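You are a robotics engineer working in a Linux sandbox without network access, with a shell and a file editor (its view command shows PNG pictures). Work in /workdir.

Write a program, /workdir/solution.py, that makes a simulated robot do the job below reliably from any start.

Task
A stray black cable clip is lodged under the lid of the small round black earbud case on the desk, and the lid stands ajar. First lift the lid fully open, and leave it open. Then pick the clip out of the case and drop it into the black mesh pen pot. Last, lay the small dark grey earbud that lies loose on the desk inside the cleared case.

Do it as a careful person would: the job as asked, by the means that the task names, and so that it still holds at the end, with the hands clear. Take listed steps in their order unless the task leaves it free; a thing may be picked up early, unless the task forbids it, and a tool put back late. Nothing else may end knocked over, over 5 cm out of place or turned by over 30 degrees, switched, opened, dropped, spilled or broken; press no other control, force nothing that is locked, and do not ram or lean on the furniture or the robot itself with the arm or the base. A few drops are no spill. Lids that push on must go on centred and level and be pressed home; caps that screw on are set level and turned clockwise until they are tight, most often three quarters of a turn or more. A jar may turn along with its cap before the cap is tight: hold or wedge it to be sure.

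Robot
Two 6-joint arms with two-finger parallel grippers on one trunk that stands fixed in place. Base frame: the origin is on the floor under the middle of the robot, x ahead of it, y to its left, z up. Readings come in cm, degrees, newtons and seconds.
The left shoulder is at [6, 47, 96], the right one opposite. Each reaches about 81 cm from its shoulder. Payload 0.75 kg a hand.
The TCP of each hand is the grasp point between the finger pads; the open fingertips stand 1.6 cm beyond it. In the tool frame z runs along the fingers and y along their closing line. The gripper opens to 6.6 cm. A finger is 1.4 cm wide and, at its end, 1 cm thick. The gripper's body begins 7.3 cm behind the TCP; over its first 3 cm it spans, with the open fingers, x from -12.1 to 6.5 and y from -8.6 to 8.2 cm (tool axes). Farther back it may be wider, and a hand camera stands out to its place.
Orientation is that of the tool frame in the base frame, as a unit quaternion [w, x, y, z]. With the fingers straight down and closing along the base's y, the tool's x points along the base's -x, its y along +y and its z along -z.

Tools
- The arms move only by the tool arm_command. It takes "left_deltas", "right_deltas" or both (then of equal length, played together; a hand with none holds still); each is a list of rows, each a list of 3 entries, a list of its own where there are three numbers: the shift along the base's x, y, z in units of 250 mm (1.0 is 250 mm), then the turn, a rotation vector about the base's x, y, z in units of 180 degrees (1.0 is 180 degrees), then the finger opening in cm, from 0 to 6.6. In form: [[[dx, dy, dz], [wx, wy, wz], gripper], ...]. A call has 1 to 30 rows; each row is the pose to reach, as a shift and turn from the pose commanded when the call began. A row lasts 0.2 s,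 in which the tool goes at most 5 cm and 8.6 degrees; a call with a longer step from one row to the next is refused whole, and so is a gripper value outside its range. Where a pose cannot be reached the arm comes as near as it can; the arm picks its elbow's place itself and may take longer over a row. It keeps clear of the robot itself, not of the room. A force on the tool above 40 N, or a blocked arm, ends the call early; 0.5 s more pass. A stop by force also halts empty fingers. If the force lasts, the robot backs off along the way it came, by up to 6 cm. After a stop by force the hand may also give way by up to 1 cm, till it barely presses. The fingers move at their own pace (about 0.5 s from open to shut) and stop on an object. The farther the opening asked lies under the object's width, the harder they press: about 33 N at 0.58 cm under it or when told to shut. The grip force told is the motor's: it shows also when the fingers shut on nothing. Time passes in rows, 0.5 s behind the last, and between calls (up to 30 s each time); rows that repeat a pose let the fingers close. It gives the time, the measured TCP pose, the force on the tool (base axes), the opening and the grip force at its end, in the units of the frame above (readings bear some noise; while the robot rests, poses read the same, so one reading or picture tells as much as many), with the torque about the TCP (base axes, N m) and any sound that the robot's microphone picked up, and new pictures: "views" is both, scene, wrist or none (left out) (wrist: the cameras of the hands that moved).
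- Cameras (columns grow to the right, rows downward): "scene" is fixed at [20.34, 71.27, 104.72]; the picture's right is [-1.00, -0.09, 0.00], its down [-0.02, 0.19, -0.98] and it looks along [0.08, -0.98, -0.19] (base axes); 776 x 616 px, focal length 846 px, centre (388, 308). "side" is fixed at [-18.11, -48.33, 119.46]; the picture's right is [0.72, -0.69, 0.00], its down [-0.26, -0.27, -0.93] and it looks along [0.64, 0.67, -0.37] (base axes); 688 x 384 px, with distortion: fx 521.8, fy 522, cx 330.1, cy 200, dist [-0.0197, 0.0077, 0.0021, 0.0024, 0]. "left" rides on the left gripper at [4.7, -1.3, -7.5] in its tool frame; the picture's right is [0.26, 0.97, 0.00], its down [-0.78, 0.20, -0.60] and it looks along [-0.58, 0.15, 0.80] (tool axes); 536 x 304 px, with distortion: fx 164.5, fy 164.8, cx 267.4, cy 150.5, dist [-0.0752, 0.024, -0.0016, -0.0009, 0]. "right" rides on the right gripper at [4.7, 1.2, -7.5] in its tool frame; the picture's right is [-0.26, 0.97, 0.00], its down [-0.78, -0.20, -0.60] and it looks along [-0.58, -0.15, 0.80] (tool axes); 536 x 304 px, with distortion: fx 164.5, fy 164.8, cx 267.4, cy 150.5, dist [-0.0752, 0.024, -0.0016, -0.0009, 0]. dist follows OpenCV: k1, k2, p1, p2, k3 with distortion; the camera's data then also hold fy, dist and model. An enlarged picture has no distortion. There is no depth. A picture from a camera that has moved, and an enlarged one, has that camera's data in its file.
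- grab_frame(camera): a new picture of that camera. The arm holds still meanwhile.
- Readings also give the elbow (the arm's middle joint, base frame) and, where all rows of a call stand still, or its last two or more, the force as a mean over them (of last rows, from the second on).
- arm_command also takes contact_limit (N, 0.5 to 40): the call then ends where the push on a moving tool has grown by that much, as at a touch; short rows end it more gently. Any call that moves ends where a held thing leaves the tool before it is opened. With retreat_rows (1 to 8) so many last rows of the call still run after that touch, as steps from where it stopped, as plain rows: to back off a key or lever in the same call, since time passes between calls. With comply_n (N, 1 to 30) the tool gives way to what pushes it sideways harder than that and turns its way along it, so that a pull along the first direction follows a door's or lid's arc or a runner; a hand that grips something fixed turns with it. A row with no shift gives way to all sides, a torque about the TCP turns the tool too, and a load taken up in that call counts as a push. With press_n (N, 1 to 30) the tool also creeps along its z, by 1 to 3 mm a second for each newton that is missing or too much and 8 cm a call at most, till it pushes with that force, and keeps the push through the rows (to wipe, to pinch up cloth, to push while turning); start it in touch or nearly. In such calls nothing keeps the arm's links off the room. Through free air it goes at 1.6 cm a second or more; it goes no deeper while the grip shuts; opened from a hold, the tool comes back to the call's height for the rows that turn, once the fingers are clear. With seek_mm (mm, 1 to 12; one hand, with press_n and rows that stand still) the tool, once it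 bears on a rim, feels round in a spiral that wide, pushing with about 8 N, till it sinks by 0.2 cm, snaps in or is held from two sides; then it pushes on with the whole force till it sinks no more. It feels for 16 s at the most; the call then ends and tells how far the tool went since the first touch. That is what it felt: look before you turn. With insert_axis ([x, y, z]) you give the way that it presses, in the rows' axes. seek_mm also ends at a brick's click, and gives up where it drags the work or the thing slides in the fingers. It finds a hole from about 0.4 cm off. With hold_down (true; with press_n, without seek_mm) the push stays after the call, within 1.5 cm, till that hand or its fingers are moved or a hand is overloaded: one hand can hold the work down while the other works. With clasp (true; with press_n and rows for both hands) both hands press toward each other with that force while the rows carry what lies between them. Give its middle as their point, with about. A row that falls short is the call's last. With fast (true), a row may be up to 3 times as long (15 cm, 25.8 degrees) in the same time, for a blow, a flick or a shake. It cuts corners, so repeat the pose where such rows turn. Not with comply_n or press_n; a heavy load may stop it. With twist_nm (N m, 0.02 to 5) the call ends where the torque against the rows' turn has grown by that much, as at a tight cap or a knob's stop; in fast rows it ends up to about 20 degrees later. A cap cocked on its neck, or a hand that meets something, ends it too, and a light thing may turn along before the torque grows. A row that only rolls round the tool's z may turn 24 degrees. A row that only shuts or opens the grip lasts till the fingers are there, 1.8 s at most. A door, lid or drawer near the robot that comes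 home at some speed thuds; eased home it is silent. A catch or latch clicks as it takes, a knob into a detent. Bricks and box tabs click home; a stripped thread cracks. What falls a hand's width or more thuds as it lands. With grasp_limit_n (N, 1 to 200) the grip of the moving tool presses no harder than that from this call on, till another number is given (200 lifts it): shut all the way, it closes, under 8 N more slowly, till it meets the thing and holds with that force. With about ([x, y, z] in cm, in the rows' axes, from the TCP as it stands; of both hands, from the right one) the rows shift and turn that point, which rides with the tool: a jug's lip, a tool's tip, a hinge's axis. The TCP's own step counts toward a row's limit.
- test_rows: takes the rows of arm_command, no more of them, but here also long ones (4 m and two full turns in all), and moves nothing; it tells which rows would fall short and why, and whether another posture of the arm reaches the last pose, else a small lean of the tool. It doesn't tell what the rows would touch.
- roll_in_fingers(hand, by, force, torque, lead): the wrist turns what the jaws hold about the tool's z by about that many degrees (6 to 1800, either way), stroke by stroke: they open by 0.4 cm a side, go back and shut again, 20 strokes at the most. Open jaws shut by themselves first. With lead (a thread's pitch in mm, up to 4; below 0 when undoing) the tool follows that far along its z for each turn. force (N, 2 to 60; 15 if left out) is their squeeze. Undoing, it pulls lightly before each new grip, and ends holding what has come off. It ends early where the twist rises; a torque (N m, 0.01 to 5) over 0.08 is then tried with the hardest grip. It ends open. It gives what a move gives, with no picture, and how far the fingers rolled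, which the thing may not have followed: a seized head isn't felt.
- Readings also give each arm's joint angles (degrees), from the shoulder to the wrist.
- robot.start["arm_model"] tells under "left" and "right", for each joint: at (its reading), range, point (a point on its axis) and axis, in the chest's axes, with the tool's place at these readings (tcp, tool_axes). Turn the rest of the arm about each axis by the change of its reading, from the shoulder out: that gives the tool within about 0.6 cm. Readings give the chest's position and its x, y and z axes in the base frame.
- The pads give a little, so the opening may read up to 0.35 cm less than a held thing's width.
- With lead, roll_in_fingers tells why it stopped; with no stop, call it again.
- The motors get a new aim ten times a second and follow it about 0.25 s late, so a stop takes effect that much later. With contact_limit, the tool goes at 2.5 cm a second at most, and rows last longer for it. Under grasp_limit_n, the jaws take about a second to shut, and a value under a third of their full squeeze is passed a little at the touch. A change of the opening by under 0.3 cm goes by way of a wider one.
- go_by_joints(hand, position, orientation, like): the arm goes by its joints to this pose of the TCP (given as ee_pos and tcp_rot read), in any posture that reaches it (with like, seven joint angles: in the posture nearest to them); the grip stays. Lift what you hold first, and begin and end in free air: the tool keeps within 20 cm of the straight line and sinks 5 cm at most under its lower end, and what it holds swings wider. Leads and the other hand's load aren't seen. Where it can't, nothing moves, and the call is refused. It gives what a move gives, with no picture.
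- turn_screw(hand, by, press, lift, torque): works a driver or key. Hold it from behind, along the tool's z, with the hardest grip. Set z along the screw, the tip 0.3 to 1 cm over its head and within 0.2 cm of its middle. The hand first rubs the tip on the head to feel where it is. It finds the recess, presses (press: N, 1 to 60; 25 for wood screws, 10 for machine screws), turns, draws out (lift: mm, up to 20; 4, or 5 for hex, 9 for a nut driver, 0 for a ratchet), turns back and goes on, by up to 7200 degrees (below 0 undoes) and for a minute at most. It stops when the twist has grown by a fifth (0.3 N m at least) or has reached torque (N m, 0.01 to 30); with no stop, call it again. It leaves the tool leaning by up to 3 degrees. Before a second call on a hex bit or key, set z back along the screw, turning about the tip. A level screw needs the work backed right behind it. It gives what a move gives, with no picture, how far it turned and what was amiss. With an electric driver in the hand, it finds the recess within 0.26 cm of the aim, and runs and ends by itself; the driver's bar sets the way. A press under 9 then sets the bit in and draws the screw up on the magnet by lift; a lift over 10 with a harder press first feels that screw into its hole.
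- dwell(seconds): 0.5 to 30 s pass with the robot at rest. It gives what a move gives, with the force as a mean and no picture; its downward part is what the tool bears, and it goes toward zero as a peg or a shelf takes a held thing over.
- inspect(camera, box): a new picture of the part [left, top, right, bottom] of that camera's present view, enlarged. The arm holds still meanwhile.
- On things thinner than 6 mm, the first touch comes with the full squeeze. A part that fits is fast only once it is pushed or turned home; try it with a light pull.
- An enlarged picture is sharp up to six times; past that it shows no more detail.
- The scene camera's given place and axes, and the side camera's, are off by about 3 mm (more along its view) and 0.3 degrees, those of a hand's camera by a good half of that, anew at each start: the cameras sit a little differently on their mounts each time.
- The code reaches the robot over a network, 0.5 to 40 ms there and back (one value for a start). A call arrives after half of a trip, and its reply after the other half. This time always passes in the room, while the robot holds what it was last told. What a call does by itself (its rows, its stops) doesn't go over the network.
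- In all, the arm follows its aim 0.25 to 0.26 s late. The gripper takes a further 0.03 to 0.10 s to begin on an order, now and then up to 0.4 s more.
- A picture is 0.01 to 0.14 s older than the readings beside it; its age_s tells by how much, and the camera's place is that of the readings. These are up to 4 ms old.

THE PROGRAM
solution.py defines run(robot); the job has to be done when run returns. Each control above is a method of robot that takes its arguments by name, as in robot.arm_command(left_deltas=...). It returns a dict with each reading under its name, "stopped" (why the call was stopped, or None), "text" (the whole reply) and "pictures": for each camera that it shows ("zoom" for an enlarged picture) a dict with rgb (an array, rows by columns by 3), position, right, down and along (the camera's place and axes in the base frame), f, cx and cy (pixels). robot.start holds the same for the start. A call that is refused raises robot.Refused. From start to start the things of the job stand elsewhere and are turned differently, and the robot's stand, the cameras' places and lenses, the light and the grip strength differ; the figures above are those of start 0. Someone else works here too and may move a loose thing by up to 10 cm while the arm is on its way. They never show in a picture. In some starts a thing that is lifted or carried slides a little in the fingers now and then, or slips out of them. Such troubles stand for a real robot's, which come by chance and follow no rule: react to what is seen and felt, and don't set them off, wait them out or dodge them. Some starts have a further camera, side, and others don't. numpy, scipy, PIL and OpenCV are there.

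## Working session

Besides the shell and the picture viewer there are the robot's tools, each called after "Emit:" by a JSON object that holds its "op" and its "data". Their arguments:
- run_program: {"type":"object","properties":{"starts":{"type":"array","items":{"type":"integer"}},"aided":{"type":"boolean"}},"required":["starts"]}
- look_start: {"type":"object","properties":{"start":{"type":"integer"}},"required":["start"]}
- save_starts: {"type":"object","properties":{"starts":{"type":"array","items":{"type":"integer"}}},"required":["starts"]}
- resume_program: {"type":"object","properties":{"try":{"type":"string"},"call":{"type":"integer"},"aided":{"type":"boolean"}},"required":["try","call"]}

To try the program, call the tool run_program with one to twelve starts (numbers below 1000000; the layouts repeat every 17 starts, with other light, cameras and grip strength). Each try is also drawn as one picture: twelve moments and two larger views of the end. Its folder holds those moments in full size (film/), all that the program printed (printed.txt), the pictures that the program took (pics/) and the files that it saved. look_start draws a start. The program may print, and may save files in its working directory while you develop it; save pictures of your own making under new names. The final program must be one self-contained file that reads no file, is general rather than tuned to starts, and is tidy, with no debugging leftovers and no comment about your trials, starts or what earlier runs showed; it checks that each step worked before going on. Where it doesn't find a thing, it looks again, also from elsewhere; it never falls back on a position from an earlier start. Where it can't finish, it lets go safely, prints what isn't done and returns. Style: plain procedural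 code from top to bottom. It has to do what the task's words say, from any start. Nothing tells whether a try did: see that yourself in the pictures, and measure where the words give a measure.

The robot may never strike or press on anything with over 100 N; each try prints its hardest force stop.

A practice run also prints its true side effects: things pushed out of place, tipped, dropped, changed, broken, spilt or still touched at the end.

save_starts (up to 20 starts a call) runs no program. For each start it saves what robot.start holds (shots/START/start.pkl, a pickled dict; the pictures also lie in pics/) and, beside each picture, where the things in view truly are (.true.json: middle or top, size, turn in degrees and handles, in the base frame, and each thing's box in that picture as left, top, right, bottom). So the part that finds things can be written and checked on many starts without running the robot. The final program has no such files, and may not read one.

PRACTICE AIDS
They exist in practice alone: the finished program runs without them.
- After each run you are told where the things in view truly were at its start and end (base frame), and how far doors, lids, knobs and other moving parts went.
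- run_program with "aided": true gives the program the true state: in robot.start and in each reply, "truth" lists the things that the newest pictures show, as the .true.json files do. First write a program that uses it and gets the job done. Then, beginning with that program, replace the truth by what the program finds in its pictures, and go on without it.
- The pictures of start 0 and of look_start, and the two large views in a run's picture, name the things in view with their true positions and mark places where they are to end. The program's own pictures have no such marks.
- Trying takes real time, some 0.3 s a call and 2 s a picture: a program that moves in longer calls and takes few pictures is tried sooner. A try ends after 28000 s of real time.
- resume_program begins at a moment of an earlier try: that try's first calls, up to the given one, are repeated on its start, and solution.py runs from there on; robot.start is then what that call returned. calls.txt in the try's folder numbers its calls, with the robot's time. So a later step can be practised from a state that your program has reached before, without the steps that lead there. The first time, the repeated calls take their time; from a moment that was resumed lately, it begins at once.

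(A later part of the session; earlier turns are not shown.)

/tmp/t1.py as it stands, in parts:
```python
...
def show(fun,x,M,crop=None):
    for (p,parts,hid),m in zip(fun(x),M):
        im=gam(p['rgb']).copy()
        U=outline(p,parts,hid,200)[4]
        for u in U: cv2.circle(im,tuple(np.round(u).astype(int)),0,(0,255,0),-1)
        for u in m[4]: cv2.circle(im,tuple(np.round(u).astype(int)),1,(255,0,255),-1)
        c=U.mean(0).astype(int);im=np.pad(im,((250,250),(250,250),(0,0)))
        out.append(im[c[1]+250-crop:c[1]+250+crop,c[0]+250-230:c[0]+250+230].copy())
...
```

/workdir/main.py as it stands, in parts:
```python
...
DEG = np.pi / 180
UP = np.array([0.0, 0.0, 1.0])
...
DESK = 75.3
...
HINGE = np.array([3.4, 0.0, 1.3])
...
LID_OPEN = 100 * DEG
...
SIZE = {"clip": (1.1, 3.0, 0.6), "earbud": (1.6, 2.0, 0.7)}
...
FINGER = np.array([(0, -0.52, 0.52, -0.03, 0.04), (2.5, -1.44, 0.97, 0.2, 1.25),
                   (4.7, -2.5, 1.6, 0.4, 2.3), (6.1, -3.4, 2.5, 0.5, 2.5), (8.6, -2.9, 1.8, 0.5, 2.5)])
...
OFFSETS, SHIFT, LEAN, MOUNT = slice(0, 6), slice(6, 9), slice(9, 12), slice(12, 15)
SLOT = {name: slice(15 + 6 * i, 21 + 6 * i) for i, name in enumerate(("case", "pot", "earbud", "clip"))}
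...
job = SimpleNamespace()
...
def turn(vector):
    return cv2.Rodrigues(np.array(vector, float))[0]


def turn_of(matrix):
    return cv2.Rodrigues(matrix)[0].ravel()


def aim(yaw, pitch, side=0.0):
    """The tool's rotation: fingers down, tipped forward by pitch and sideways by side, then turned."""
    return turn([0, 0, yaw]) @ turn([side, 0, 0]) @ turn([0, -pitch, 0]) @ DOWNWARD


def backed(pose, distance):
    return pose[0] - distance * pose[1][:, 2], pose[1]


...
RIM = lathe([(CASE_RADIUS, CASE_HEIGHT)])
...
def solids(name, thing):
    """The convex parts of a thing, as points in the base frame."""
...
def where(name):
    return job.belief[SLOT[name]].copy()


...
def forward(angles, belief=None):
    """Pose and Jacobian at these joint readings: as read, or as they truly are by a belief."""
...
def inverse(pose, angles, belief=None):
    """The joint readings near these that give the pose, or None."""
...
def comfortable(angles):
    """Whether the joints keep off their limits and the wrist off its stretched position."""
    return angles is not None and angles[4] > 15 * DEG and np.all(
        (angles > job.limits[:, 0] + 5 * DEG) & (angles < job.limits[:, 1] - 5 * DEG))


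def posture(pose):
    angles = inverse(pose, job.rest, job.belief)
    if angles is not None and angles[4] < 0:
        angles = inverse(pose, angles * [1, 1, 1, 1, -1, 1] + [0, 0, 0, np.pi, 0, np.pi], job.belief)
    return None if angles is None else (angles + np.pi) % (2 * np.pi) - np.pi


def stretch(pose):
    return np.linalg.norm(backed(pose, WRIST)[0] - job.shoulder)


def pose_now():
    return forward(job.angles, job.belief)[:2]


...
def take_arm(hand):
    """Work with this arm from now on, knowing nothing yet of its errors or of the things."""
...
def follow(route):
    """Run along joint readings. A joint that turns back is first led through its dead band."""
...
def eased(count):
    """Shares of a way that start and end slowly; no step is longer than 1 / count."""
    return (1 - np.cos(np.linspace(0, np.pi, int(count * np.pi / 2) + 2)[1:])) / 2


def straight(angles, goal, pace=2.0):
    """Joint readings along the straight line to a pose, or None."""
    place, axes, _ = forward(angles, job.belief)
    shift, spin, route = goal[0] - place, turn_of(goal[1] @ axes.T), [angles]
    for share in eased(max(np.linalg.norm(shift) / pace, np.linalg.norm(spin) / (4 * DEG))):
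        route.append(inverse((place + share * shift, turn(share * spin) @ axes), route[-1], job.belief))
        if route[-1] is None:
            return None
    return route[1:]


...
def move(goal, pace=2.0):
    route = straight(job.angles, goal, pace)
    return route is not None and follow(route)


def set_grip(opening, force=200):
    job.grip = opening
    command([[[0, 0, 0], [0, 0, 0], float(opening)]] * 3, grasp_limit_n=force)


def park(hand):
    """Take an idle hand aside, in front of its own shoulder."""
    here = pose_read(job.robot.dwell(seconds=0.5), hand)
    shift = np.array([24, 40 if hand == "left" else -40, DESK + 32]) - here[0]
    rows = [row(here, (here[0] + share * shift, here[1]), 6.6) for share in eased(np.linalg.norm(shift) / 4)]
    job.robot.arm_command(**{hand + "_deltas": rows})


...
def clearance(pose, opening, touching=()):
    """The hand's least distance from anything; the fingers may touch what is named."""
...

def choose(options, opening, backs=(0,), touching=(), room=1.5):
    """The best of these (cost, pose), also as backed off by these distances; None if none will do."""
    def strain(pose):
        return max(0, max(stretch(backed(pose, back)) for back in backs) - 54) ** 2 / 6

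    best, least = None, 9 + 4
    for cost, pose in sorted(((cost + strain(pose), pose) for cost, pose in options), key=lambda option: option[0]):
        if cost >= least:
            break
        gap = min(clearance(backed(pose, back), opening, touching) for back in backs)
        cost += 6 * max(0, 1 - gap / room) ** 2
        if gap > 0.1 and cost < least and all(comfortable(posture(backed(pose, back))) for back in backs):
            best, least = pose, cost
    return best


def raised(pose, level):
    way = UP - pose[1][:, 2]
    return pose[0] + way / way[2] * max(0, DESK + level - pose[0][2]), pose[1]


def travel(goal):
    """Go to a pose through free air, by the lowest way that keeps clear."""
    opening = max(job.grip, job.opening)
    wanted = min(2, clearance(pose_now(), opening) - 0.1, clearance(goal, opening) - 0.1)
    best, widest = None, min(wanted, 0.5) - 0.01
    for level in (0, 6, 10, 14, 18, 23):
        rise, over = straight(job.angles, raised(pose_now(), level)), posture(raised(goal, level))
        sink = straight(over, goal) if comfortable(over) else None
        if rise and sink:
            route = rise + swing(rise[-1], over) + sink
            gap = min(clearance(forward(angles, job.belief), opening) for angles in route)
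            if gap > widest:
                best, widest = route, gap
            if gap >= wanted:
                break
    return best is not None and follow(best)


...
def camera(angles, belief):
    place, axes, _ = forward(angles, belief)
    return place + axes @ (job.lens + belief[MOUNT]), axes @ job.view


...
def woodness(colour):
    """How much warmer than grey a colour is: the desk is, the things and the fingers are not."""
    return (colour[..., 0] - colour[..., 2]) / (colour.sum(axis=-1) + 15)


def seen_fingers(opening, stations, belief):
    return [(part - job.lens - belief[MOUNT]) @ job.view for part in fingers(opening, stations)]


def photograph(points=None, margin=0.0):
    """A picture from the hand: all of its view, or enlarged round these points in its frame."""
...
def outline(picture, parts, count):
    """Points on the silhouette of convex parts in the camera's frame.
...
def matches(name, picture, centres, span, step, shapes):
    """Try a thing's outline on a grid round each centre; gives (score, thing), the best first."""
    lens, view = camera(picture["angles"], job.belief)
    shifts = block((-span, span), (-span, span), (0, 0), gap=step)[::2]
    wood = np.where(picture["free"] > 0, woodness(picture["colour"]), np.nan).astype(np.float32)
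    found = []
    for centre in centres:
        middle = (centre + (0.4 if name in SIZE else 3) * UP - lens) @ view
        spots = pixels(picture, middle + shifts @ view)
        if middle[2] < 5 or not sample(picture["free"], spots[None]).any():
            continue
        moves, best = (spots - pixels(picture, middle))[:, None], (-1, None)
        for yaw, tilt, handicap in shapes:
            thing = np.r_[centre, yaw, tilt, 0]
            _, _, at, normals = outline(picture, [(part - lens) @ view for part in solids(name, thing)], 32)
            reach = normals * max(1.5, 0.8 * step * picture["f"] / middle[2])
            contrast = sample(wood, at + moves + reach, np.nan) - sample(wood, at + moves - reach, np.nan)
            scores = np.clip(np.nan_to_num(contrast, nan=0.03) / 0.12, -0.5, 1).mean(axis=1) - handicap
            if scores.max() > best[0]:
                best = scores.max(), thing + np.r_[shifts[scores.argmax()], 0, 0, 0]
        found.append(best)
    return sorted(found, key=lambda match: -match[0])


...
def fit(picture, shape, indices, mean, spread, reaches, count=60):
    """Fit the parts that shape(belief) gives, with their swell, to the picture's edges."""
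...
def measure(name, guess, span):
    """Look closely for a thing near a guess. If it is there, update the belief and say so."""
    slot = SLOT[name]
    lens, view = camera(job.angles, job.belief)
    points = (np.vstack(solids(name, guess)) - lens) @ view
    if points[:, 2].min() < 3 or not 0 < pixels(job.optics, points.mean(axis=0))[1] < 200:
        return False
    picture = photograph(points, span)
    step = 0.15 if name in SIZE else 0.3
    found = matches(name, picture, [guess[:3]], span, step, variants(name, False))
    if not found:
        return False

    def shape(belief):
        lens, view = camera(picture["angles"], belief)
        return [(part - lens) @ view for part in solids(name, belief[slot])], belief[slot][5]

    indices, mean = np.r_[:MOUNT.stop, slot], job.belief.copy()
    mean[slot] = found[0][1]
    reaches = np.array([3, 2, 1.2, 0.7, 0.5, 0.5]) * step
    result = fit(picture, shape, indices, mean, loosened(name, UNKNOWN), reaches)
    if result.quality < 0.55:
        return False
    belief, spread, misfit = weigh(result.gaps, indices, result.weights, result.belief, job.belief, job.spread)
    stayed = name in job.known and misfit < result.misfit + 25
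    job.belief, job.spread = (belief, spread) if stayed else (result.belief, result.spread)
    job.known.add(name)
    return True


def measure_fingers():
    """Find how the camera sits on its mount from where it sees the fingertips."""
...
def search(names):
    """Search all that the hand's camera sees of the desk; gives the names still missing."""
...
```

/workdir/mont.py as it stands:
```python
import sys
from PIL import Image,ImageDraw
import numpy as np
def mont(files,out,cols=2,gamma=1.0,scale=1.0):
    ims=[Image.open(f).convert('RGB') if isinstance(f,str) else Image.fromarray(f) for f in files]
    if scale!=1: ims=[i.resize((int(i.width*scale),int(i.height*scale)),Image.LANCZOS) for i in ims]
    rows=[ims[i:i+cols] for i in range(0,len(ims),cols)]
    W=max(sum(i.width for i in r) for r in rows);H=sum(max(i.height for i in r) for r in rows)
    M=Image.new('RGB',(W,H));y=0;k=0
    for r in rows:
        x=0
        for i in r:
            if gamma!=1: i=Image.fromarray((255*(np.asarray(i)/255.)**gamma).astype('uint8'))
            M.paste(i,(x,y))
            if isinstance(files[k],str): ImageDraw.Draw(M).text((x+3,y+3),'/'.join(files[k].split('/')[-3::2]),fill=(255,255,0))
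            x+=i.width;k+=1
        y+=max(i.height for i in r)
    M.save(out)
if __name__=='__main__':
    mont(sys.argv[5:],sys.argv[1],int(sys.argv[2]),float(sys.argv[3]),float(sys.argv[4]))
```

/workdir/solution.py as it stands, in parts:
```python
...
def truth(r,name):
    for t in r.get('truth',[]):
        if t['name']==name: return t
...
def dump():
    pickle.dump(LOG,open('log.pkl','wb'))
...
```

View /tmp/a.png

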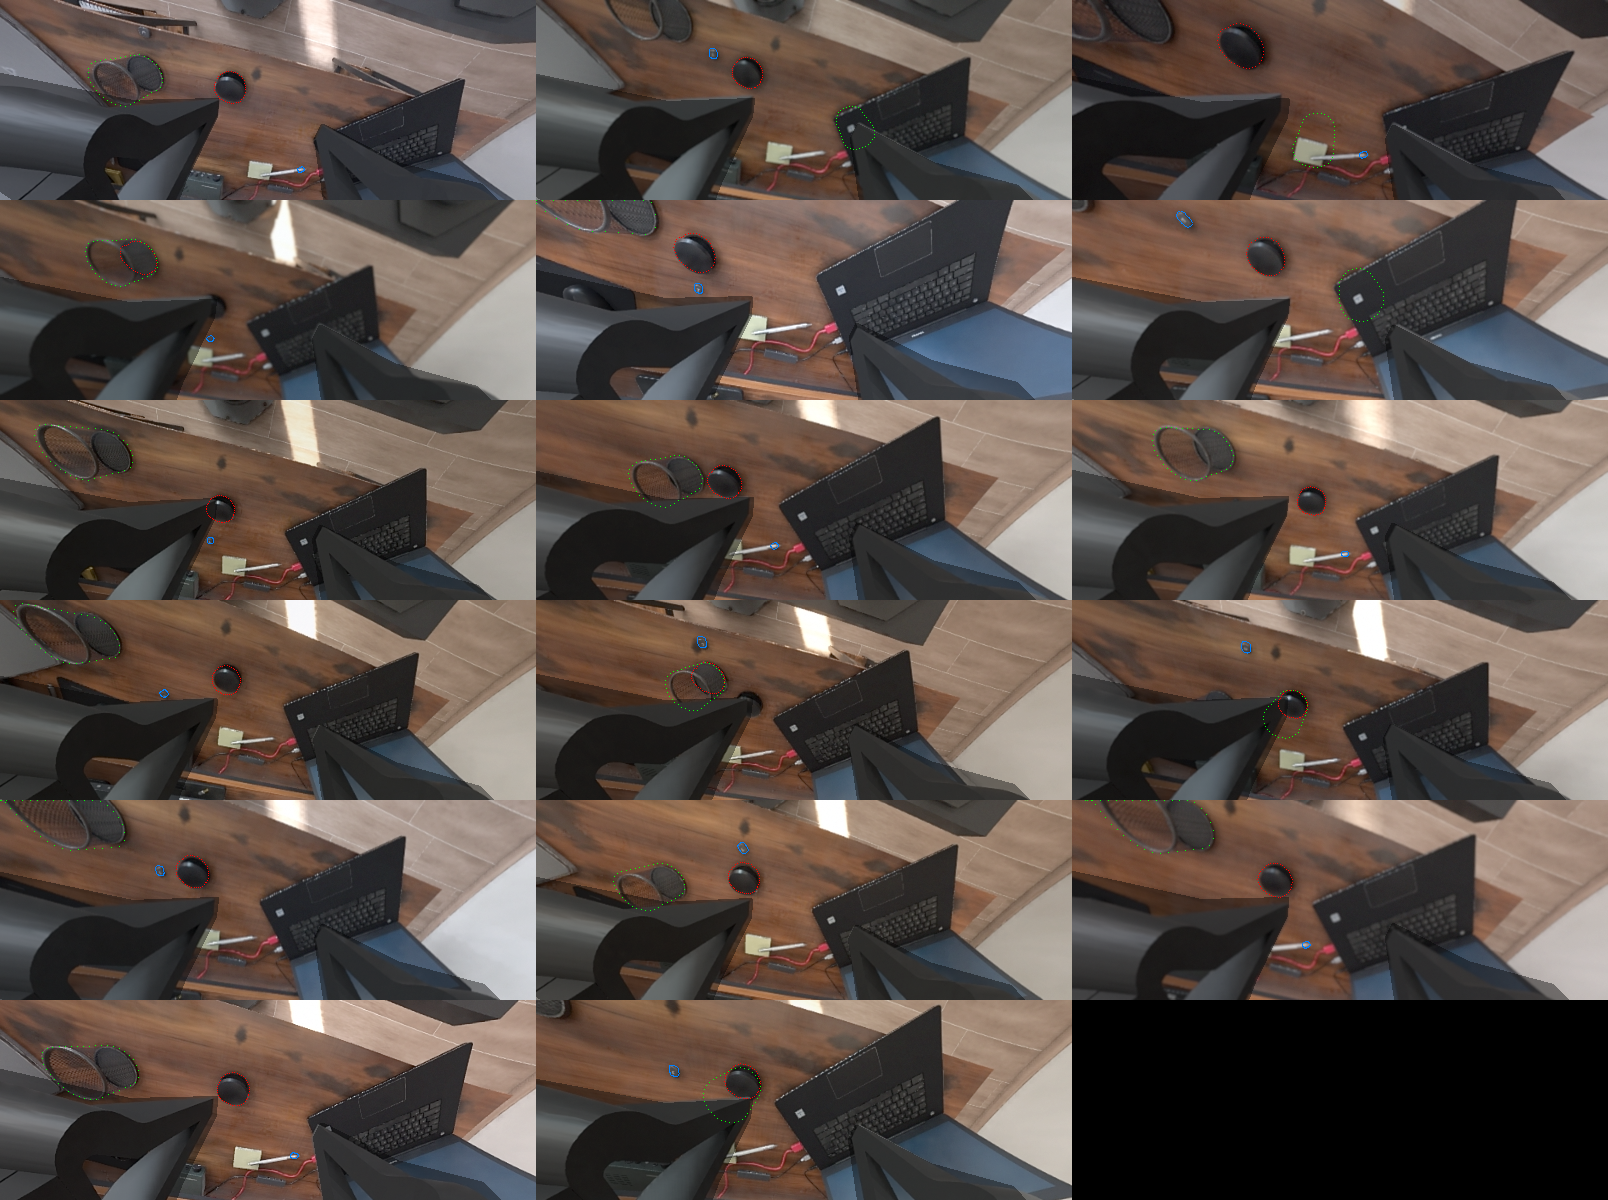

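```bash
cd /workdir; python3 - <<'E'
s=open('main.py').read()
s=s.replace('''def straight(angles, goal, pace=2.0):
    """Joint readings along the straight line to a pose, or None."""
    place, axes, _ = forward(angles, job.belief)
    shift, spin, route = goal[0] - place, turn_of(goal[1] @ axes.T), [angles]
    for share in eased(max(np.linalg.norm(shift) / pace, np.linalg.norm(spin) / (4 * DEG))):
        route.append(inverse((place + share * shift, turn(share * spin) @ axes), route[-1], job.belief))
        if route[-1] is None:
            return None
    return route[1:]
''','''def trace(angles, poses):
    """Joint readings that lead on from these through the poses, or None."""
    route = [angles]
    for pose in poses:
        route.append(inverse(pose, route[-1], job.belief))
        if route[-1] is None:
            return None
    return route[1:]


def straight(angles, goal, pace=2.0):
    place, axes, _ = forward(angles, job.belief)
    shift, spin = goal[0] - place, turn_of(goal[1] @ axes.T)
    shares = eased(max(np.linalg.norm(shift) / pace, np.linalg.norm(spin) / (4 * DEG)))
    return trace(angles, [(place + share * shift, turn(share * spin) @ axes) for share in shares])
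''')
a=s.index('def choose(');b=s.index('def raised(')
s=s[:a]+'''def choose(options, touching=(), room=1.5):
    """Of (cost, poses, opening, ...), the one that best keeps clear and in easy reach, or None."""
    costs = [cost + max(0, max(map(stretch, poses)) - 54) ** 2 / 6 for cost, poses, *_ in options]
    best, least = None, 16
    for index in np.argsort(costs):
        if costs[index] >= least:
            break
        poses, opening = options[index][1:3]
        gap = min(clearance(pose, opening, touching) for pose in poses)
        cost = costs[index] + 8 * max(0, 1 - gap / room) ** 2
        if gap > 0.15 and cost < least and all(comfortable(posture(pose)) for pose in poses):
            best, least = options[index], cost
    return best


'''+s[b:]
s=s.replace('''def travel(goal):
''','''def travel(goal, lowest=0):
''').replace('for level in (0, 6, 10, 14, 18, 23):','for level in np.unique(np.maximum(lowest, (0, 6, 10, 14, 18, 23))):')
s=s.replace('''    wood = np.where(picture["free"] > 0, woodness(picture["colour"]), np.nan).astype(np.float32)
''','''    wood, light = woodness(picture["colour"]), picture["colour"].sum(axis=2)
    glare = np.clip(light / np.percentile(light[wood >= np.percentile(wood, 70)], 80) - 1.3, -1, 0.25)
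    wood = np.where(picture["free"] > 0, np.maximum(wood, glare), np.nan).astype(np.float32)
''')
s=s.replace('''    if result.quality < 0.55:
        return False
''','''    if result.quality < 0.55 or result.misfit > 60:
        return False
''')
s+='''

def look(name):
    """Check on a thing from where the hand is: where it was last, or else anywhere in view."""
    return measure(name, where(name), 1.2) or not search([name])


def look_at(target, distance, yaw=-15, pitch=10, lowest=0):
    """Point the fingers at a place from this far off, as nearly in this direction as is possible."""
    best = choose([(abs(y - yaw) / 30 + abs(p - pitch) / 15, [backed((target, aim(y * DEG, p * DEG)), distance)], job.grip)
                   for y, p in product(range(-90, 91, 15), range(-10, 71, 10))], room=3)
    return best is not None and travel(best[1][0], lowest)


def find(*names):
    """Search the desk from one place after another until these things are found."""
    missing = search(names)
    for x, y in ((40, 10), (52, 8), (32, 4), (42, -12), (44, 28), (58, 20), (30, 24), (54, -8)):
        if missing and look_at(np.array([x, y, DESK]), 25, lowest=14):
            missing = search(missing)
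    if missing:
        raise RuntimeError("the " + " and the ".join(missing) + " could not be found")


def survey():
    """Find the things, and learn the arm's errors by looking at them from several sides."""
    find("pot", "case", "earbud")
    for distance, yaw, pitch in ((24, -60, 30), (12, -45, 0), (18, 30, 30), (13, 0, 40)):
        if look_at(where("case")[:3], distance, yaw, pitch):
            if not look("case"):
                find("case")
            for name in ("pot", "earbud"):
                measure(name, where(name), 1.2)
            measure_fingers()


def spot_in_case(name):
    """Look for a small thing on the case's floor, which is smooth but for what lies on it."""
    case = where("case")
    lens, view = camera(job.angles, job.belief)
    picture = photograph((case[:3] + RIM - lens) @ view, 0.2)
    return False


# ---------------------------------------------------------------- the job

def lid_arc(yaw, pitch, angles):
    """Poses with the leading corner of the shut fingers under the lid at these angles of it."""
    case = where("case")
    axes, under = aim(case[3] + yaw, pitch), [-HINGE[0] - 2.3 * np.cos(yaw), -2.3 * np.sin(yaw), 0]
    points = [case[:3] + turn(case[3] * UP) @ (HINGE + turn([0, angle, 0]) @ under) for angle in angles]
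    return [(point + FINGER[0, 2] * axes[:, 0], axes) for point in points]


def push_lid(beyond):
    """Slip the shut fingers under the lid and lead it along its arc, to this angle past fully open."""
    options = []
    for yaw, pitch in product(range(-60, 61, 10), (54, 48, 42)):
        arc = lid_arc(yaw * DEG, pitch * DEG, np.linspace(where("case")[4] - 12 * DEG, LID_OPEN + beyond, 5))
        options.append(((yaw / 20) ** 2 + (54 - pitch) / 10, [backed(arc[0], 7), backed(arc[0], 3)] + arc, 0, yaw, pitch))
    best = choose(options, touching=("lid", "case"))
    if best is None:
        raise RuntimeError("there is no room to reach under the lid")
    yaw, pitch = np.radians(best[3:])
    before = where("case")
    set_grip(0)
    if not (travel(best[1][0]) and look("case")) or np.linalg.norm(where("case")[:2] - before[:2]) > 1:
        return
    first = where("case")[4] - 12 * DEG
    arc = lid_arc(yaw, pitch, first + (LID_OPEN + beyond - first) * eased(12))
    if move(backed(arc[0], 3)) and move(backed(arc[0], 1), 0.7) and move(arc[0], 0.5):
        for part in (arc[:-5], arc[-5:]):
            route = trace(job.angles, part)
            if route is None or not follow(route):
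                break
    move(backed(pose_now(), 6), 1)


def check_case():
    """Look at the case from in front of it, with the fingers out of the way."""
    set_grip(6.6)
    for _ in range(3):
        case = where("case")
        if look_at(case[:3] + UP, 10, case[3] / DEG - 15, 10) and look("case"):
            if np.linalg.norm(where("case")[:2] - case[:2]) < 2:
                return
        else:
            find("case")


def open_lid():
    for attempt in range(6):
        if where("case")[4] > LID_OPEN - 4 * DEG:
            return
        push_lid((6 + 2 * attempt) * DEG)
        check_case()
    raise RuntimeError("the lid would not stay open")


def run(robot):
    job.robot = robot
    park("right")
    take_arm("left")
    survey()
    open_lid()
    for yaw, pitch, distance in ((0, 10, 8), (-90, 0, 7), (-90, 20, 4)):
        if look_at(where("case")[:3] + 0.8 * UP, distance, yaw, pitch):
            look("case")
            spot_in_case("clip")
'''
open('main.py','w').write(s)
E
cat > debug.py <<'E'


# ================================================================ DEBUG HOOKS (dev builds only)
import pickle as _pickle, time as _time, traceback as _tb
_LOG, _TXT, _D = [], [], SimpleNamespace(truth={}, t=0, n=0, pic=None, fit=None, match=None)
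_NAMES = {"case": "earbud case", "pot": "pen pot", "earbud": "left earbud", "clip": "cable clip"}
np.set_printoptions(precision=2, suppress=True, linewidth=200)
def _say(*a):
    _TXT.append(f"[{_D.n:3d} {_D.t:6.1f}] " + " ".join(str(x) for x in a))
class _Spy:
    def __init__(s, r):
        s.r, s.start, s.Refused = r, r.start, r.Refused
        s._truth(r.start)
    def _truth(s, rep):
        for t in rep.get("truth", []) or []:
            old = _D.truth.get(t["name"])
            if old and t["name"] in _NAMES.values() and np.linalg.norm(np.subtract(old["centre"], t["centre"])) > 0.25:
                _say("   TRUTH moved", t["name"], old["centre"], "->", t["centre"], "yaw", old.get("yaw"), t.get("yaw"), "tilt", t.get("tilt"))
            _D.truth[t["name"]] = t
    def __getattr__(s, k):
        def call(**kw):
            try:
                rep = getattr(s.r, k)(**kw)
            except s.Refused as e:
                _say("REFUSED", k, e); raise
            _D.n += 1; _D.t = rep.get("time_s", _D.t); s._truth(rep)
            if rep.get("stopped"): _say("STOPPED", k, rep["stopped"])
            snd = [l for l in rep.get("text", "").splitlines() if "sound" in l.lower() or "short" in l.lower()]
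            if snd: _say("TEXT", snd)
            _D.rep = rep if "left_ee_pos" in rep else getattr(_D, "rep", None)
            return rep
        return call
def _wrap(name, after, before=None):
    f = globals().get(name)
    if f is None: return
    def g(*a, **k):
        pre = before(*a, **k) if before else None
        out = f(*a, **k); after(out, pre, *a, **k); return out
    globals()[name] = g
def _err(name):
    t = _D.truth.get(_NAMES[name])
    if not t: return ""
    e = f"err {where(name)[:2] - t['centre'][:2]}"
    if name == "case": e += f" yaw {t['yaw'] + 90} lid {_D.truth.get('earbud case lid', {}).get('now')}"
    if name in SIZE: e += f" yaw {t['yaw']}"
    return e
def _keep(kind, name, ok, extra=None):
    p = _D.pic
    if p is None: return
    _LOG.append(dict(kind=kind, name=name, ok=ok, n=_D.n, pic={k: v for k, v in p.items() if k not in ("colour", "free", "rgb")},
                     png=cv2.imencode(".png", p["rgb"])[1], opening=job.opening, belief=job.belief.copy(), spread=job.spread.copy(), truth=dict(_D.truth), known=set(job.known),
                     fitted=getattr(_D.fit, "belief", None), quality=getattr(_D.fit, "quality", None), extra=extra))
def _clear(*a, **k):
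    _D.pic = _D.fit = _D.match = None; _D.mis = []
    return dict(belief=job.belief.copy(), spread=job.spread.copy(), known=set(job.known), args=a)
def _after_measure(out, pre, name, guess, *a, **k):
    if _D.pic is None: return _say("measure", name, "out of view")
    w = where(name); w[3:5] /= DEG
    q = _D.fit
    _say("measure", name, "OK" if out else "no", f"score {_D.match[0][0] if _D.match else -1:.2f} q {getattr(q, 'quality', -1):.2f} misfit {getattr(q, 'misfit', -1):.0f}/{_D.mis[-1] if _D.mis else -1:.0f}",
         *((w, _err(name), "off", job.belief[OFFSETS] / DEG, "sh", job.belief[SHIFT]) if out else ("at", guess[:2])))
    _keep("measure", name, out, pre)
_wrap("photograph", lambda out, pre, *a, **k: setattr(_D, "pic", out))
_wrap("fit", lambda out, pre, *a, **k: setattr(_D, "fit", out))
_wrap("weigh", lambda out, pre, *a, **k: _D.mis.append(out[2]))
_wrap("matches", lambda out, pre, *a, **k: setattr(_D, "match", out))
_wrap("measure", _after_measure, _clear)
_wrap("measure_fingers", lambda out, pre: (_say("fingers", out, f"q {_D.fit.quality:.2f}", job.belief[MOUNT]), _keep("fingers", "fingers", out, pre)), _clear)
_wrap("spot_in_case", lambda out, pre, name, *a: (_say("spot", name, out, where(name)[:3], f"{where(name)[3] / DEG:.0f}", _err(name)), _keep("spot", name, out, pre)), _clear)
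def _miss(goal):
    p = pose_now()
    return f"to {goal[0]} miss {p[0] - goal[0]} rot {np.linalg.norm(turn_of(p[1] @ goal[1].T)) / DEG:.1f} F {_D.rep[job.hand + '_ft_force']} open {job.opening} stretch {stretch(p):.1f}"
_wrap("move", lambda out, pre, goal, *a, **k: _say("move", out, _miss(goal)))
_wrap("travel", lambda out, pre, goal, *a, **k: _say("travel", out, _miss(goal), "q", (job.angles / DEG).round()))
_wrap("set_grip", lambda out, pre, o, *a, **k: _say("grip", round(o, 2), "->", job.opening, _D.rep[job.hand + "_gripper_force"]))
_wrap("choose", lambda out, pre, options, touching=(), **k: _say("choose", None if out is None else (f"cost {out[0]:.1f} gap {min(clearance(p, out[2], touching) for p in out[1]):.2f}", out[2:])) if touching or out is None else None)
for _n in ("search", "find", "survey", "push_lid", "check_case", "open_lid", "pick", "drop_clip", "lay", "clear_clip", "place_earbud"):
    _wrap(_n, (lambda n: lambda out, pre, *a, **k: _say("--", n, "->", out))(_n), (lambda n: lambda *a, **k: _say("==", n, *a))(_n))
_run = run
def run(robot):
    t0 = _time.time()
    try:
        _run(_Spy(robot))
    except Exception:
        _say(_tb.format_exc()); print(_tb.format_exc()[-600:])
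    _say("real time", round(_time.time() - t0), "cpu", round(_time.process_time()))
    open("log.txt", "w").write("\n".join(_TXT) + "\n")
    _pickle.dump(dict(log=_LOG, job={k: v for k, v in vars(job).items() if k != "robot"}), open("log.pkl", "wb"))
E
cat > build.sh <<'E'
if [ "$1" = final ]; then cp main.py solution.py; else cat main.py debug.py $1 > solution.py; fi
python3 -m py_compile solution.py && wc -l solution.py
E
cat > show.py <<'E'
"""python3 show.py RUN [filter] -> /tmp/a.png with overlays"""
import sys,pickle,cv2,numpy as np
sys.path.insert(0,'/workdir')
import main as M
from mont import mont
def load(run):
    D=pickle.load(open(f'/workdir/runs/{run}/log.pkl','rb'));vars(M.job).update(D['job'])
    for e in D['log']: e['pic']['rgb']=cv2.imdecode(e['png'],1)
    return D['log']
def overlay(e,g=.6):
    p=e['pic'];im=(255*(p['rgb']/255.)**g).astype('uint8');b=e['fitted'] if e['fitted'] is not None else e['belief']
    if e['kind']=='fingers': parts=M.seen_fingers(e['opening'],(0,2.5),b)
    else:
        lens,view=M.camera(p['angles'],b);parts=[(a-lens)@view for a in M.solids(e['name'],b[M.SLOT[e['name']]])]
    for u in M.outline(p,parts,60)[2]:
        if abs(u).max()<3000: cv2.circle(im,(int(round(u[0])),int(round(u[1]))),1,(0,255,0) if e['ok'] else (255,0,0),-1)
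    cv2.putText(im,f"{e['n']} {e['kind']} {e['name']} {e['quality'] or 0:.2f}",(4,16),0,.6,(255,255,0),1,cv2.LINE_AA)
    return im
if __name__=='__main__':
    f=sys.argv[2] if len(sys.argv)>2 else 'True';ims=[]
    for run in sys.argv[1].split(','):
        ims+=[overlay(e) for e in load(run) if eval(f,dict(e))]
    print(len(ims));ims=ims[:30];c=3 if len(ims)<=12 else 4 if len(ims)<=20 else 5
    mont(ims,'/tmp/a.png',c,1,min(1,2.8/c))
E
sh build.sh
```

```text
801 solution.py
```

Emit:
{"op": "run_program", "data": {"starts": [0], "aided": true}}

```text
start 0: the program ran to its end; ended at 61 s after 41 calls; force stops 0; side effects: none; picture: runs/007_start0/film.png
truly, at the start (base frame, cm): earbud case lid middle [38.8, 10.0, 78.8], turned to 24.8 degrees (shut 0.0, open 100.0); cable clip middle [38.1, 10.0, 76.4], turned -90.0 degrees; pen pot middle [39.7, -10.9, 80.2], turned -82.0 degrees; left earbud middle [31.0, -9.4, 75.6], turned -5.0 degrees; earbud case well top [38.1, 10.0, 76.1], turned -100.0 degrees; earbud case middle [38.1, 10.0, 75.9], turned -90.0 degrees; bench side speaker power button middle [62.2, -27.1, 96.8], slid to -0.0 (shut 0.0, open 0.2); bench side speaker level knob middle [56.1, -41.2, 97.0], turned to 135.0 degrees (shut 0.0, open 270.0)
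truly, at the end (base frame, cm): earbud case lid middle [39.7, 10.1, 77.4], turned to 0.1 degrees (shut 0.0, open 100.0); cable clip middle [39.6, 10.1, 76.4], turned -92.0 degrees; pen pot middle [39.7, -10.9, 80.2], turned -82.0 degrees; left earbud middle [31.0, -9.4, 75.6], turned -5.0 degrees; earbud case well top [39.7, 10.1, 76.1], turned -102.0 degrees; earbud case middle [39.7, 10.1, 75.9], turned -92.0 degrees; sticky note pad middle [64.6, 21.8, 75.7], turned -87.0 degrees; bench side speaker level knob middle [56.1, -41.2, 97.0], turned to 135.0 degrees (shut 0.0, open 270.0); volume knob middle [69.6, 7.8, 77.8], turned to 0.0 degrees (shut 0.0, open 270.0); clear pen middle [62.7, 29.8, 76.3], turned -68.0 degrees; mic gain knob middle [69.5, 0.8, 78.0], turned to 0.0 degrees (shut 0.0, open 270.0); line gain knob middle [69.4, -3.7, 78.0], turned to 0.0 degrees (shut 0.0, open 270.0); usb adapter middle [73.7, 10.4, 91.8], turned -98.0 degrees; jack adapter middle [73.8, 17.7, 91.9], turned -40.0 degrees; grey laptop lid middle [45.8, -40.0, 77.0], turned to -0.0 degrees (shut 0.0, open 105.0); grey laptop middle [45.8, -40.1, 75.9], turned -147.0 degrees
truly, parts that move: earbud case lid turns from 0 (shut) to 100 (open) degrees: 24.8 at the start, 0.1 to 24.8 on the way, 0.1 at the end; bench side speaker power button slides from 0 (shut) to 2 (open) mm: -0 at the start, -0 to -0 on the way, -0 at the end; bench side speaker level knob turns from 0 (shut) to 270 (open) degrees: 135 at the start, 135 to 135 on the way, 135 at the end; grey laptop lid turns from 0 (shut) to 105 (open) degrees: -0 at the start, -0 to -0 on the way, -0 at the end; volume knob turns from 0 (shut) to 270 (open) degrees: 0 at the start, 0 to 0 on the way, 0 at the end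; mic gain knob turns from 0 (shut) to 270 (open) degrees: 0 at the start, 0 to 0 on the way, 0 at the end; laptop second ctrl key slides from 0 (shut) to 1 (open) mm: -0 at the start, -0 to -0 on the way, -0 at the end; laptop fn key slides from 0 (shut) to 1 (open) mm: -0 at the start, -0 to -0 on the way, -0 at the end
96, in run
    _run(_Spy(robot))
    ~~~~^^^^^^^^^^^^^
  File "solution.py", line 709, in run
    open_lid()
    ~~~~~~~~^^
  File "solution.py", line 751, in g
    out = f(*a, **k); after(out, pre, *a, **k); return out
  File "solution.py", line 699, in open_lid
    push_lid((6 + 2 * attempt) * DEG)
    ~~~~~~~~^^^^^^^^^^^^^^^^^^^^^^^^^
  File "solution.py", line 751, in g
    out = f(*a, **k); after(out, pre, *a, **k); return out
  File "solution.py", line 667, in push_lid
    raise RuntimeError("there is no room to reach under the lid")
RuntimeError: there is no room to reach under the lid
```

```bash
cd /workdir; cut -c1-220 runs/007_start0/log.txt | head -60; python3 show.py 007_start0
```

```text
[  3    5.0] == survey
[  3    5.0] == find pot case earbud
[  3    5.0] == search ('pot', 'case', 'earbud')
[  5    5.0] measure pot no score 0.53 q 0.44 misfit 3/3 at [40.32 -8.18]
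[  6    5.0] measure pot no score 0.29 q 0.00 misfit -1/4 at [39.23 11.76]
[  7    5.0] measure case OK score 0.74 q 0.94 misfit 11/241454 [40.41 11.49 75.3  -0.77 26.95 -0.  ] err [2.31 1.49] yaw 0.0 lid 24.8 off [ 0.27 -0.46  0.2  -1.62 -2.25  0.06] sh [-0.18  0.11 -0.1 ]
[  8    5.0] measure earbud OK score 1.00 q 1.00 misfit 1/5635453 [33.9  -8.18 75.3  -3.74  0.   -0.  ] err [2.9  1.22] yaw -5.0 off [ 0.23 -0.47  0.18 -1.44 -2.22  0.11] sh [-0.17  0.11 -0.1 ]
[  8    5.0] -- search -> ['pot']
[  9   13.1] travel True to [35.81 11.12 99.92] miss [-0.08  0.13 -0.27] rot 0.5 F [-10.4, 14.5, -5.2] open 6.6 stretch 50.3 q [52. 17. 78. -4. 81. 38.]
[  9   13.1] == search ['pot']
[ 11   13.1] measure pot OK score 0.63 q 0.70 misfit 13/127897 [ 41.89 -10.05  75.3   15.04   0.     0.  ] err [2.19 0.85] off [ 0.04 -0.05 -0.18 -0.27 -1.52  0.89] sh [-0.14  0.14 -0.03]
[ 11   13.1] -- search -> []
[ 11   13.1] -- find -> None
[ 12   19.1] travel True to [33.65 21.8  96.08] miss [-0.13  0.2   0.25] rot 1.6 F [12.5, -9.0, 2.4] open 6.6 stretch 33.4 q [ 34. -11. 124.  21.  44. -38.]
[ 13   19.1] measure case OK score 0.63 q 0.97 misfit 6/10 [39.4  10.34 75.3   1.23 24.82 -0.01] err [1.3  0.34] yaw 0.0 lid 24.8 off [-0.45 -0.14  0.41  0.34 -2.82 -2.17] sh [-0.15  0.31  0.05]
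[ 14   19.1] measure pot no score 0.54 q 0.00 misfit -1/3 at [ 41.14 -10.6 ]
[ 15   19.1] measure earbud OK score 0.97 q 1.00 misfit 1/2 [32.81 -9.31 75.3  -4.81  0.    0.  ] err [1.81 0.09] yaw -5.0 off [-0.46 -0.13  0.45  0.36 -2.99 -1.58] sh [-0.16  0.34  0.03]
[ 16   19.1] fingers True q 0.38 [-0.31 -0.05 -0.24]
[ 17   24.3] travel True to [39.5  10.39 87.3 ] miss [-0.05  0.09 -0.14] rot 0.8 F [-13.3, 17.0, -1.1] open 6.6 stretch 51.3 q [48. 33. 74. -0. 76.  3.]
[ 18   24.3] measure case OK score 0.86 q 0.86 misfit 13/19 [39.66 10.46 75.3   1.34 25.31 -0.01] err [1.56 0.46] yaw 0.0 lid 24.8 off [-0.47 -0.37  0.44  0.27 -3.15 -0.82] sh [-0.2   0.36 -0.01]
[ 19   24.3] measure pot no score -1.00 q -1.00 misfit -1/-1 at [ 41.67 -10.57]
[ 20   24.3] measure earbud no score -1.00 q -1.00 misfit -1/-1 at [33.19 -9.28]
[ 21   24.3] fingers True q 0.53 [-0.32 -0.05 -0.23]
[ 23   33.1] travel True to [31.88  5.95 90.89] miss [ 0.13 -0.09 -0.37] rot 0.4 F [5.3, -17.8, 1.0] open 6.6 stretch 51.3 q [ 71.  33.  74. -29.  83. 108.]
[ 24   33.1] measure case OK score 0.99 q 1.00 misfit 8/18 [39.43 10.41 75.3   0.32 24.82 -0.01] err [1.33 0.41] yaw 0.0 lid 24.8 off [-0.38 -0.04  0.46  0.48 -3.63 -2.21] sh [-0.09  0.21  0.02]
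[ 24   33.1] measure pot out of view
[ 24   33.1] measure earbud out of view
[ 25   33.1] fingers True q 0.50 [-0.32 -0.06 -0.24]
[ 26   37.4] travel True to [31.08 10.4  85.26] miss [-0.18 -0.06 -0.17] rot 1.0 F [3.8, -15.4, -6.3] open 6.6 stretch 38.7 q [ 73.  21. 111. -54.  52. 111.]
[ 27   37.4] measure case OK score 0.99 q 0.84 misfit 17/18 [39.42 10.4  75.3   0.26 24.71 -0.01] err [1.32 0.4 ] yaw 0.0 lid 24.8 off [-0.26  0.1   0.56  0.37 -3.56 -2.44] sh [-0.14  0.23  0.01]
[ 28   37.4] measure pot OK score 0.57 q 0.58 misfit 2/3 [ 41.22 -10.64  75.3   12.21   0.     0.  ] err [1.52 0.26] off [-0.26  0.09  0.58  0.32 -3.55 -2.4 ] sh [-0.14  0.24 -0.  ]
[ 28   37.4] measure earbud out of view
[ 29   37.4] fingers True q 0.53 [-0.32 -0.06 -0.24]
[ 29   37.4] -- survey -> None
[ 29   37.4] == open_lid
[ 29   37.4] == push_lid 0.10471975511965978
[ 29   37.4] choose ('cost 1.4 gap 1.40', (0, 10, 42))
[ 30   40.4] grip 0 -> 0.0 25.6
[ 31   42.3] travel True to [32.31  9.1  82.7 ] miss [-0.1   0.02  0.27] rot 0.8 F [-3.3, 14.8, 3.2] open 0.0 stretch 42.2 q [ 74.  30. 102. -53.  59. 120.]
[ 32   42.3] measure case OK score 0.80 q 0.93 misfit 6/7 [39.41 10.42 75.3   0.22 24.65 -0.01] err [1.31 0.42] yaw 0.0 lid 24.8 off [-0.28  0.15  0.56  0.29 -3.63 -2.5 ] sh [-0.12  0.21 -0.03]
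[ 33   44.4] move True to [34.94  9.58 79.79] miss [0.19 0.1  0.18] rot 0.4 F [-6.8, 12.7, 4.9] open 0.0 stretch 42.4
[ 34   45.9]    TRUTH moved cable clip [38.1, 10.0, 76.4] -> [38.7, 10.0, 76.4] yaw -90.0 -91.0 tilt 0
[ 34   45.9]    TRUTH moved earbud case [38.1, 10.0, 75.9] -> [38.8, 10.0, 75.9] yaw -90.0 -91.0 tilt 0
[ 34   45.9] move True to [36.26  9.82 78.3 ] miss [-0.02 -0.02 -0.08] rot 0.4 F [-6.8, 12.4, 5.7] open 0.0 stretch 42.9
[ 35   47.3]    TRUTH moved cable clip [38.7, 10.0, 76.4] -> [39.6, 10.1, 76.4] yaw -91.0 -91.0 tilt 0
[ 35   47.3]    TRUTH moved earbud case [38.8, 10.0, 75.9] -> [39.6, 10.1, 75.9] yaw -91.0 -91.0 tilt 0
[ 35   47.3] move True to [36.92  9.94 77.56] miss [-0.03 -0.12 -0.11] rot 0.2 F [-6.1, 13.3, 6.0] open 0.0 stretch 43.2
[ 38   54.7] move True to [39.94  9.14 86.32] miss [-0.02  0.25 -0.74] rot 1.1 F [8.8, -15.1, -6.7] open 0.0 stretch 45.3
[ 38   54.7] -- push_lid -> None
[ 38   54.7] == check_case
[ 39   56.2] grip 6.6 -> 6.6 0.0
[ 40   60.6] travel True to [37.73 10.87 86.15] miss [ 0.23 -0.24  0.14] rot 1.7 F [1.7, -2.7, -6.8] open 6.6 stretch 46.9 q [51. 26. 88. -5. 61. 42.]
[ 41   60.6] measure case OK score 0.38 q 0.84 misfit 11/1457 [41.29 10.25 75.3  59.41  2.26 -0.  ] err [1.59 0.15] yaw -2.0 lid 0.1 off [-0.25 -0.02  0.45  0.54 -3.64 -2.57] sh [-0.11  0.2   0.02]
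[ 41   60.6] -- check_case -> None
[ 41   60.6] == push_lid 0.13962634015954636
[ 41   60.6] choose None
[ 41   60.6] Traceback (most recent call last):
  File "solution.py", line 796, in run
    _run(_Spy(robot))
    ~~~~^^^^^^^^^^^^^
20
```

View /tmp/a.png

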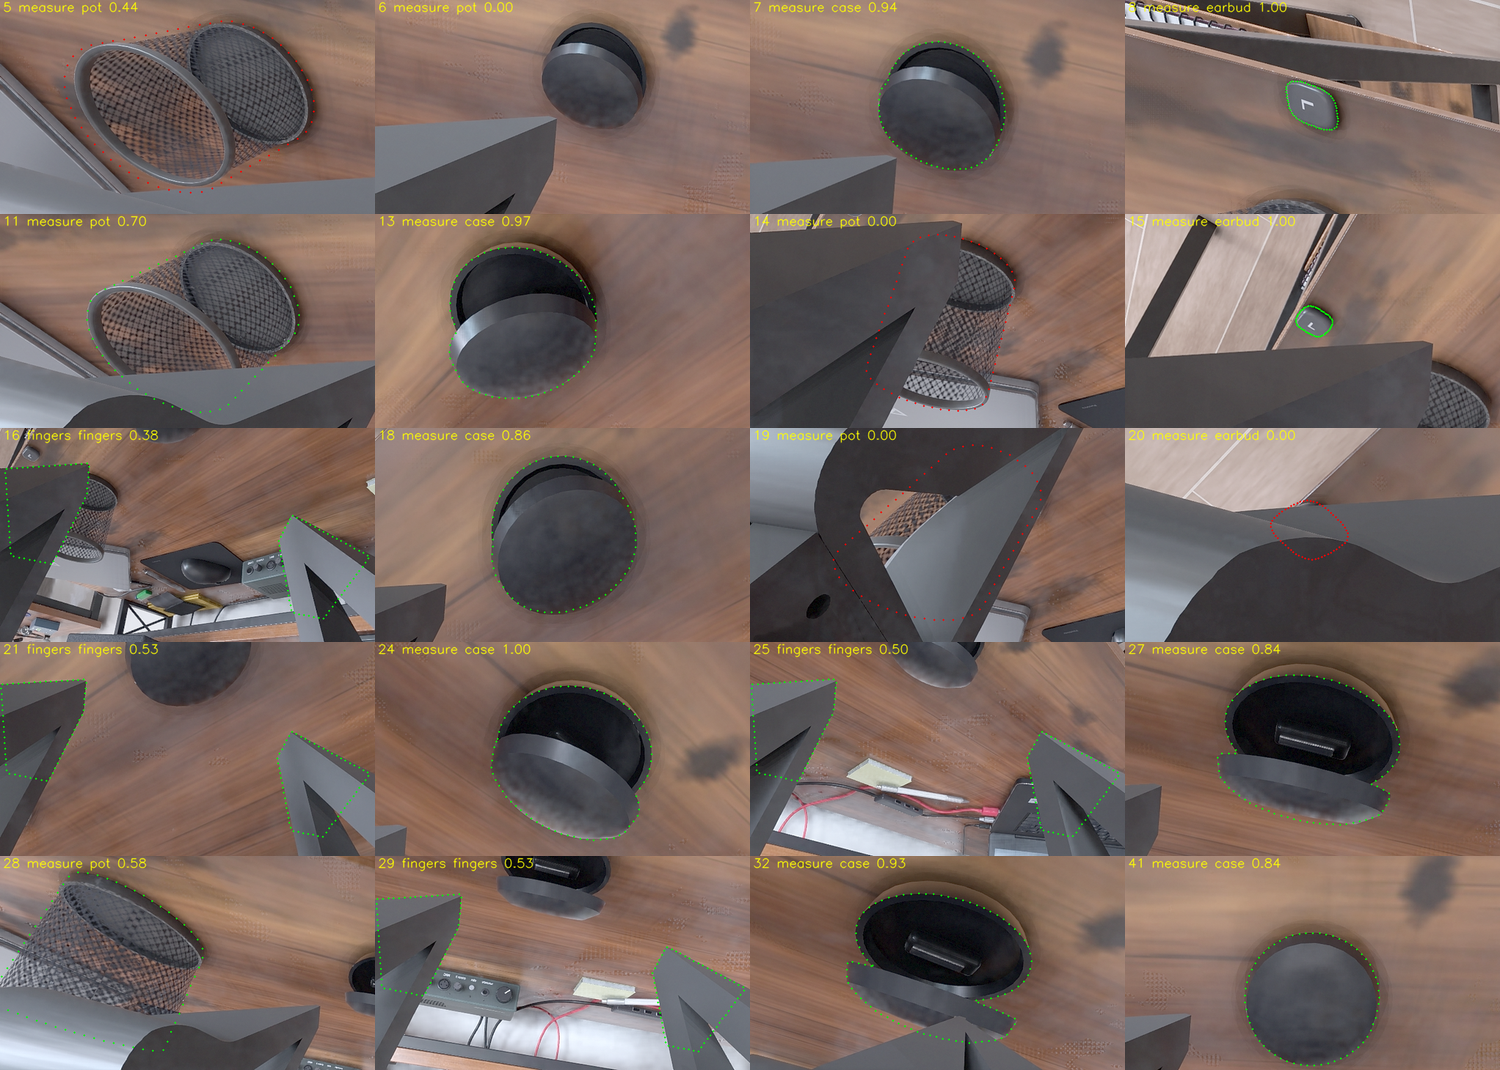

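```bash
cd /workdir; ls runs/007_start0/film; sed -n 30,41p runs/007_start0/calls.txt
```

```text
00_0s.png
01_5s.png
02_13s.png
03_19s.png
04_24s.png
05_32s.png
06_32s.png
07_37s.png
08_44s.png
09_51s.png
10_56s.png
11_61s.png
30 40.4 s arm_command
31 42.3 s arm_command
32 42.4 s inspect
33 44.4 s arm_command
34 45.9 s arm_command
35 47.3 s arm_command
36 50.6 s arm_command
37 52.1 s arm_command
38 54.7 s arm_command
39 56.2 s arm_command
40 60.6 s arm_command
41 60.6 s inspect
```

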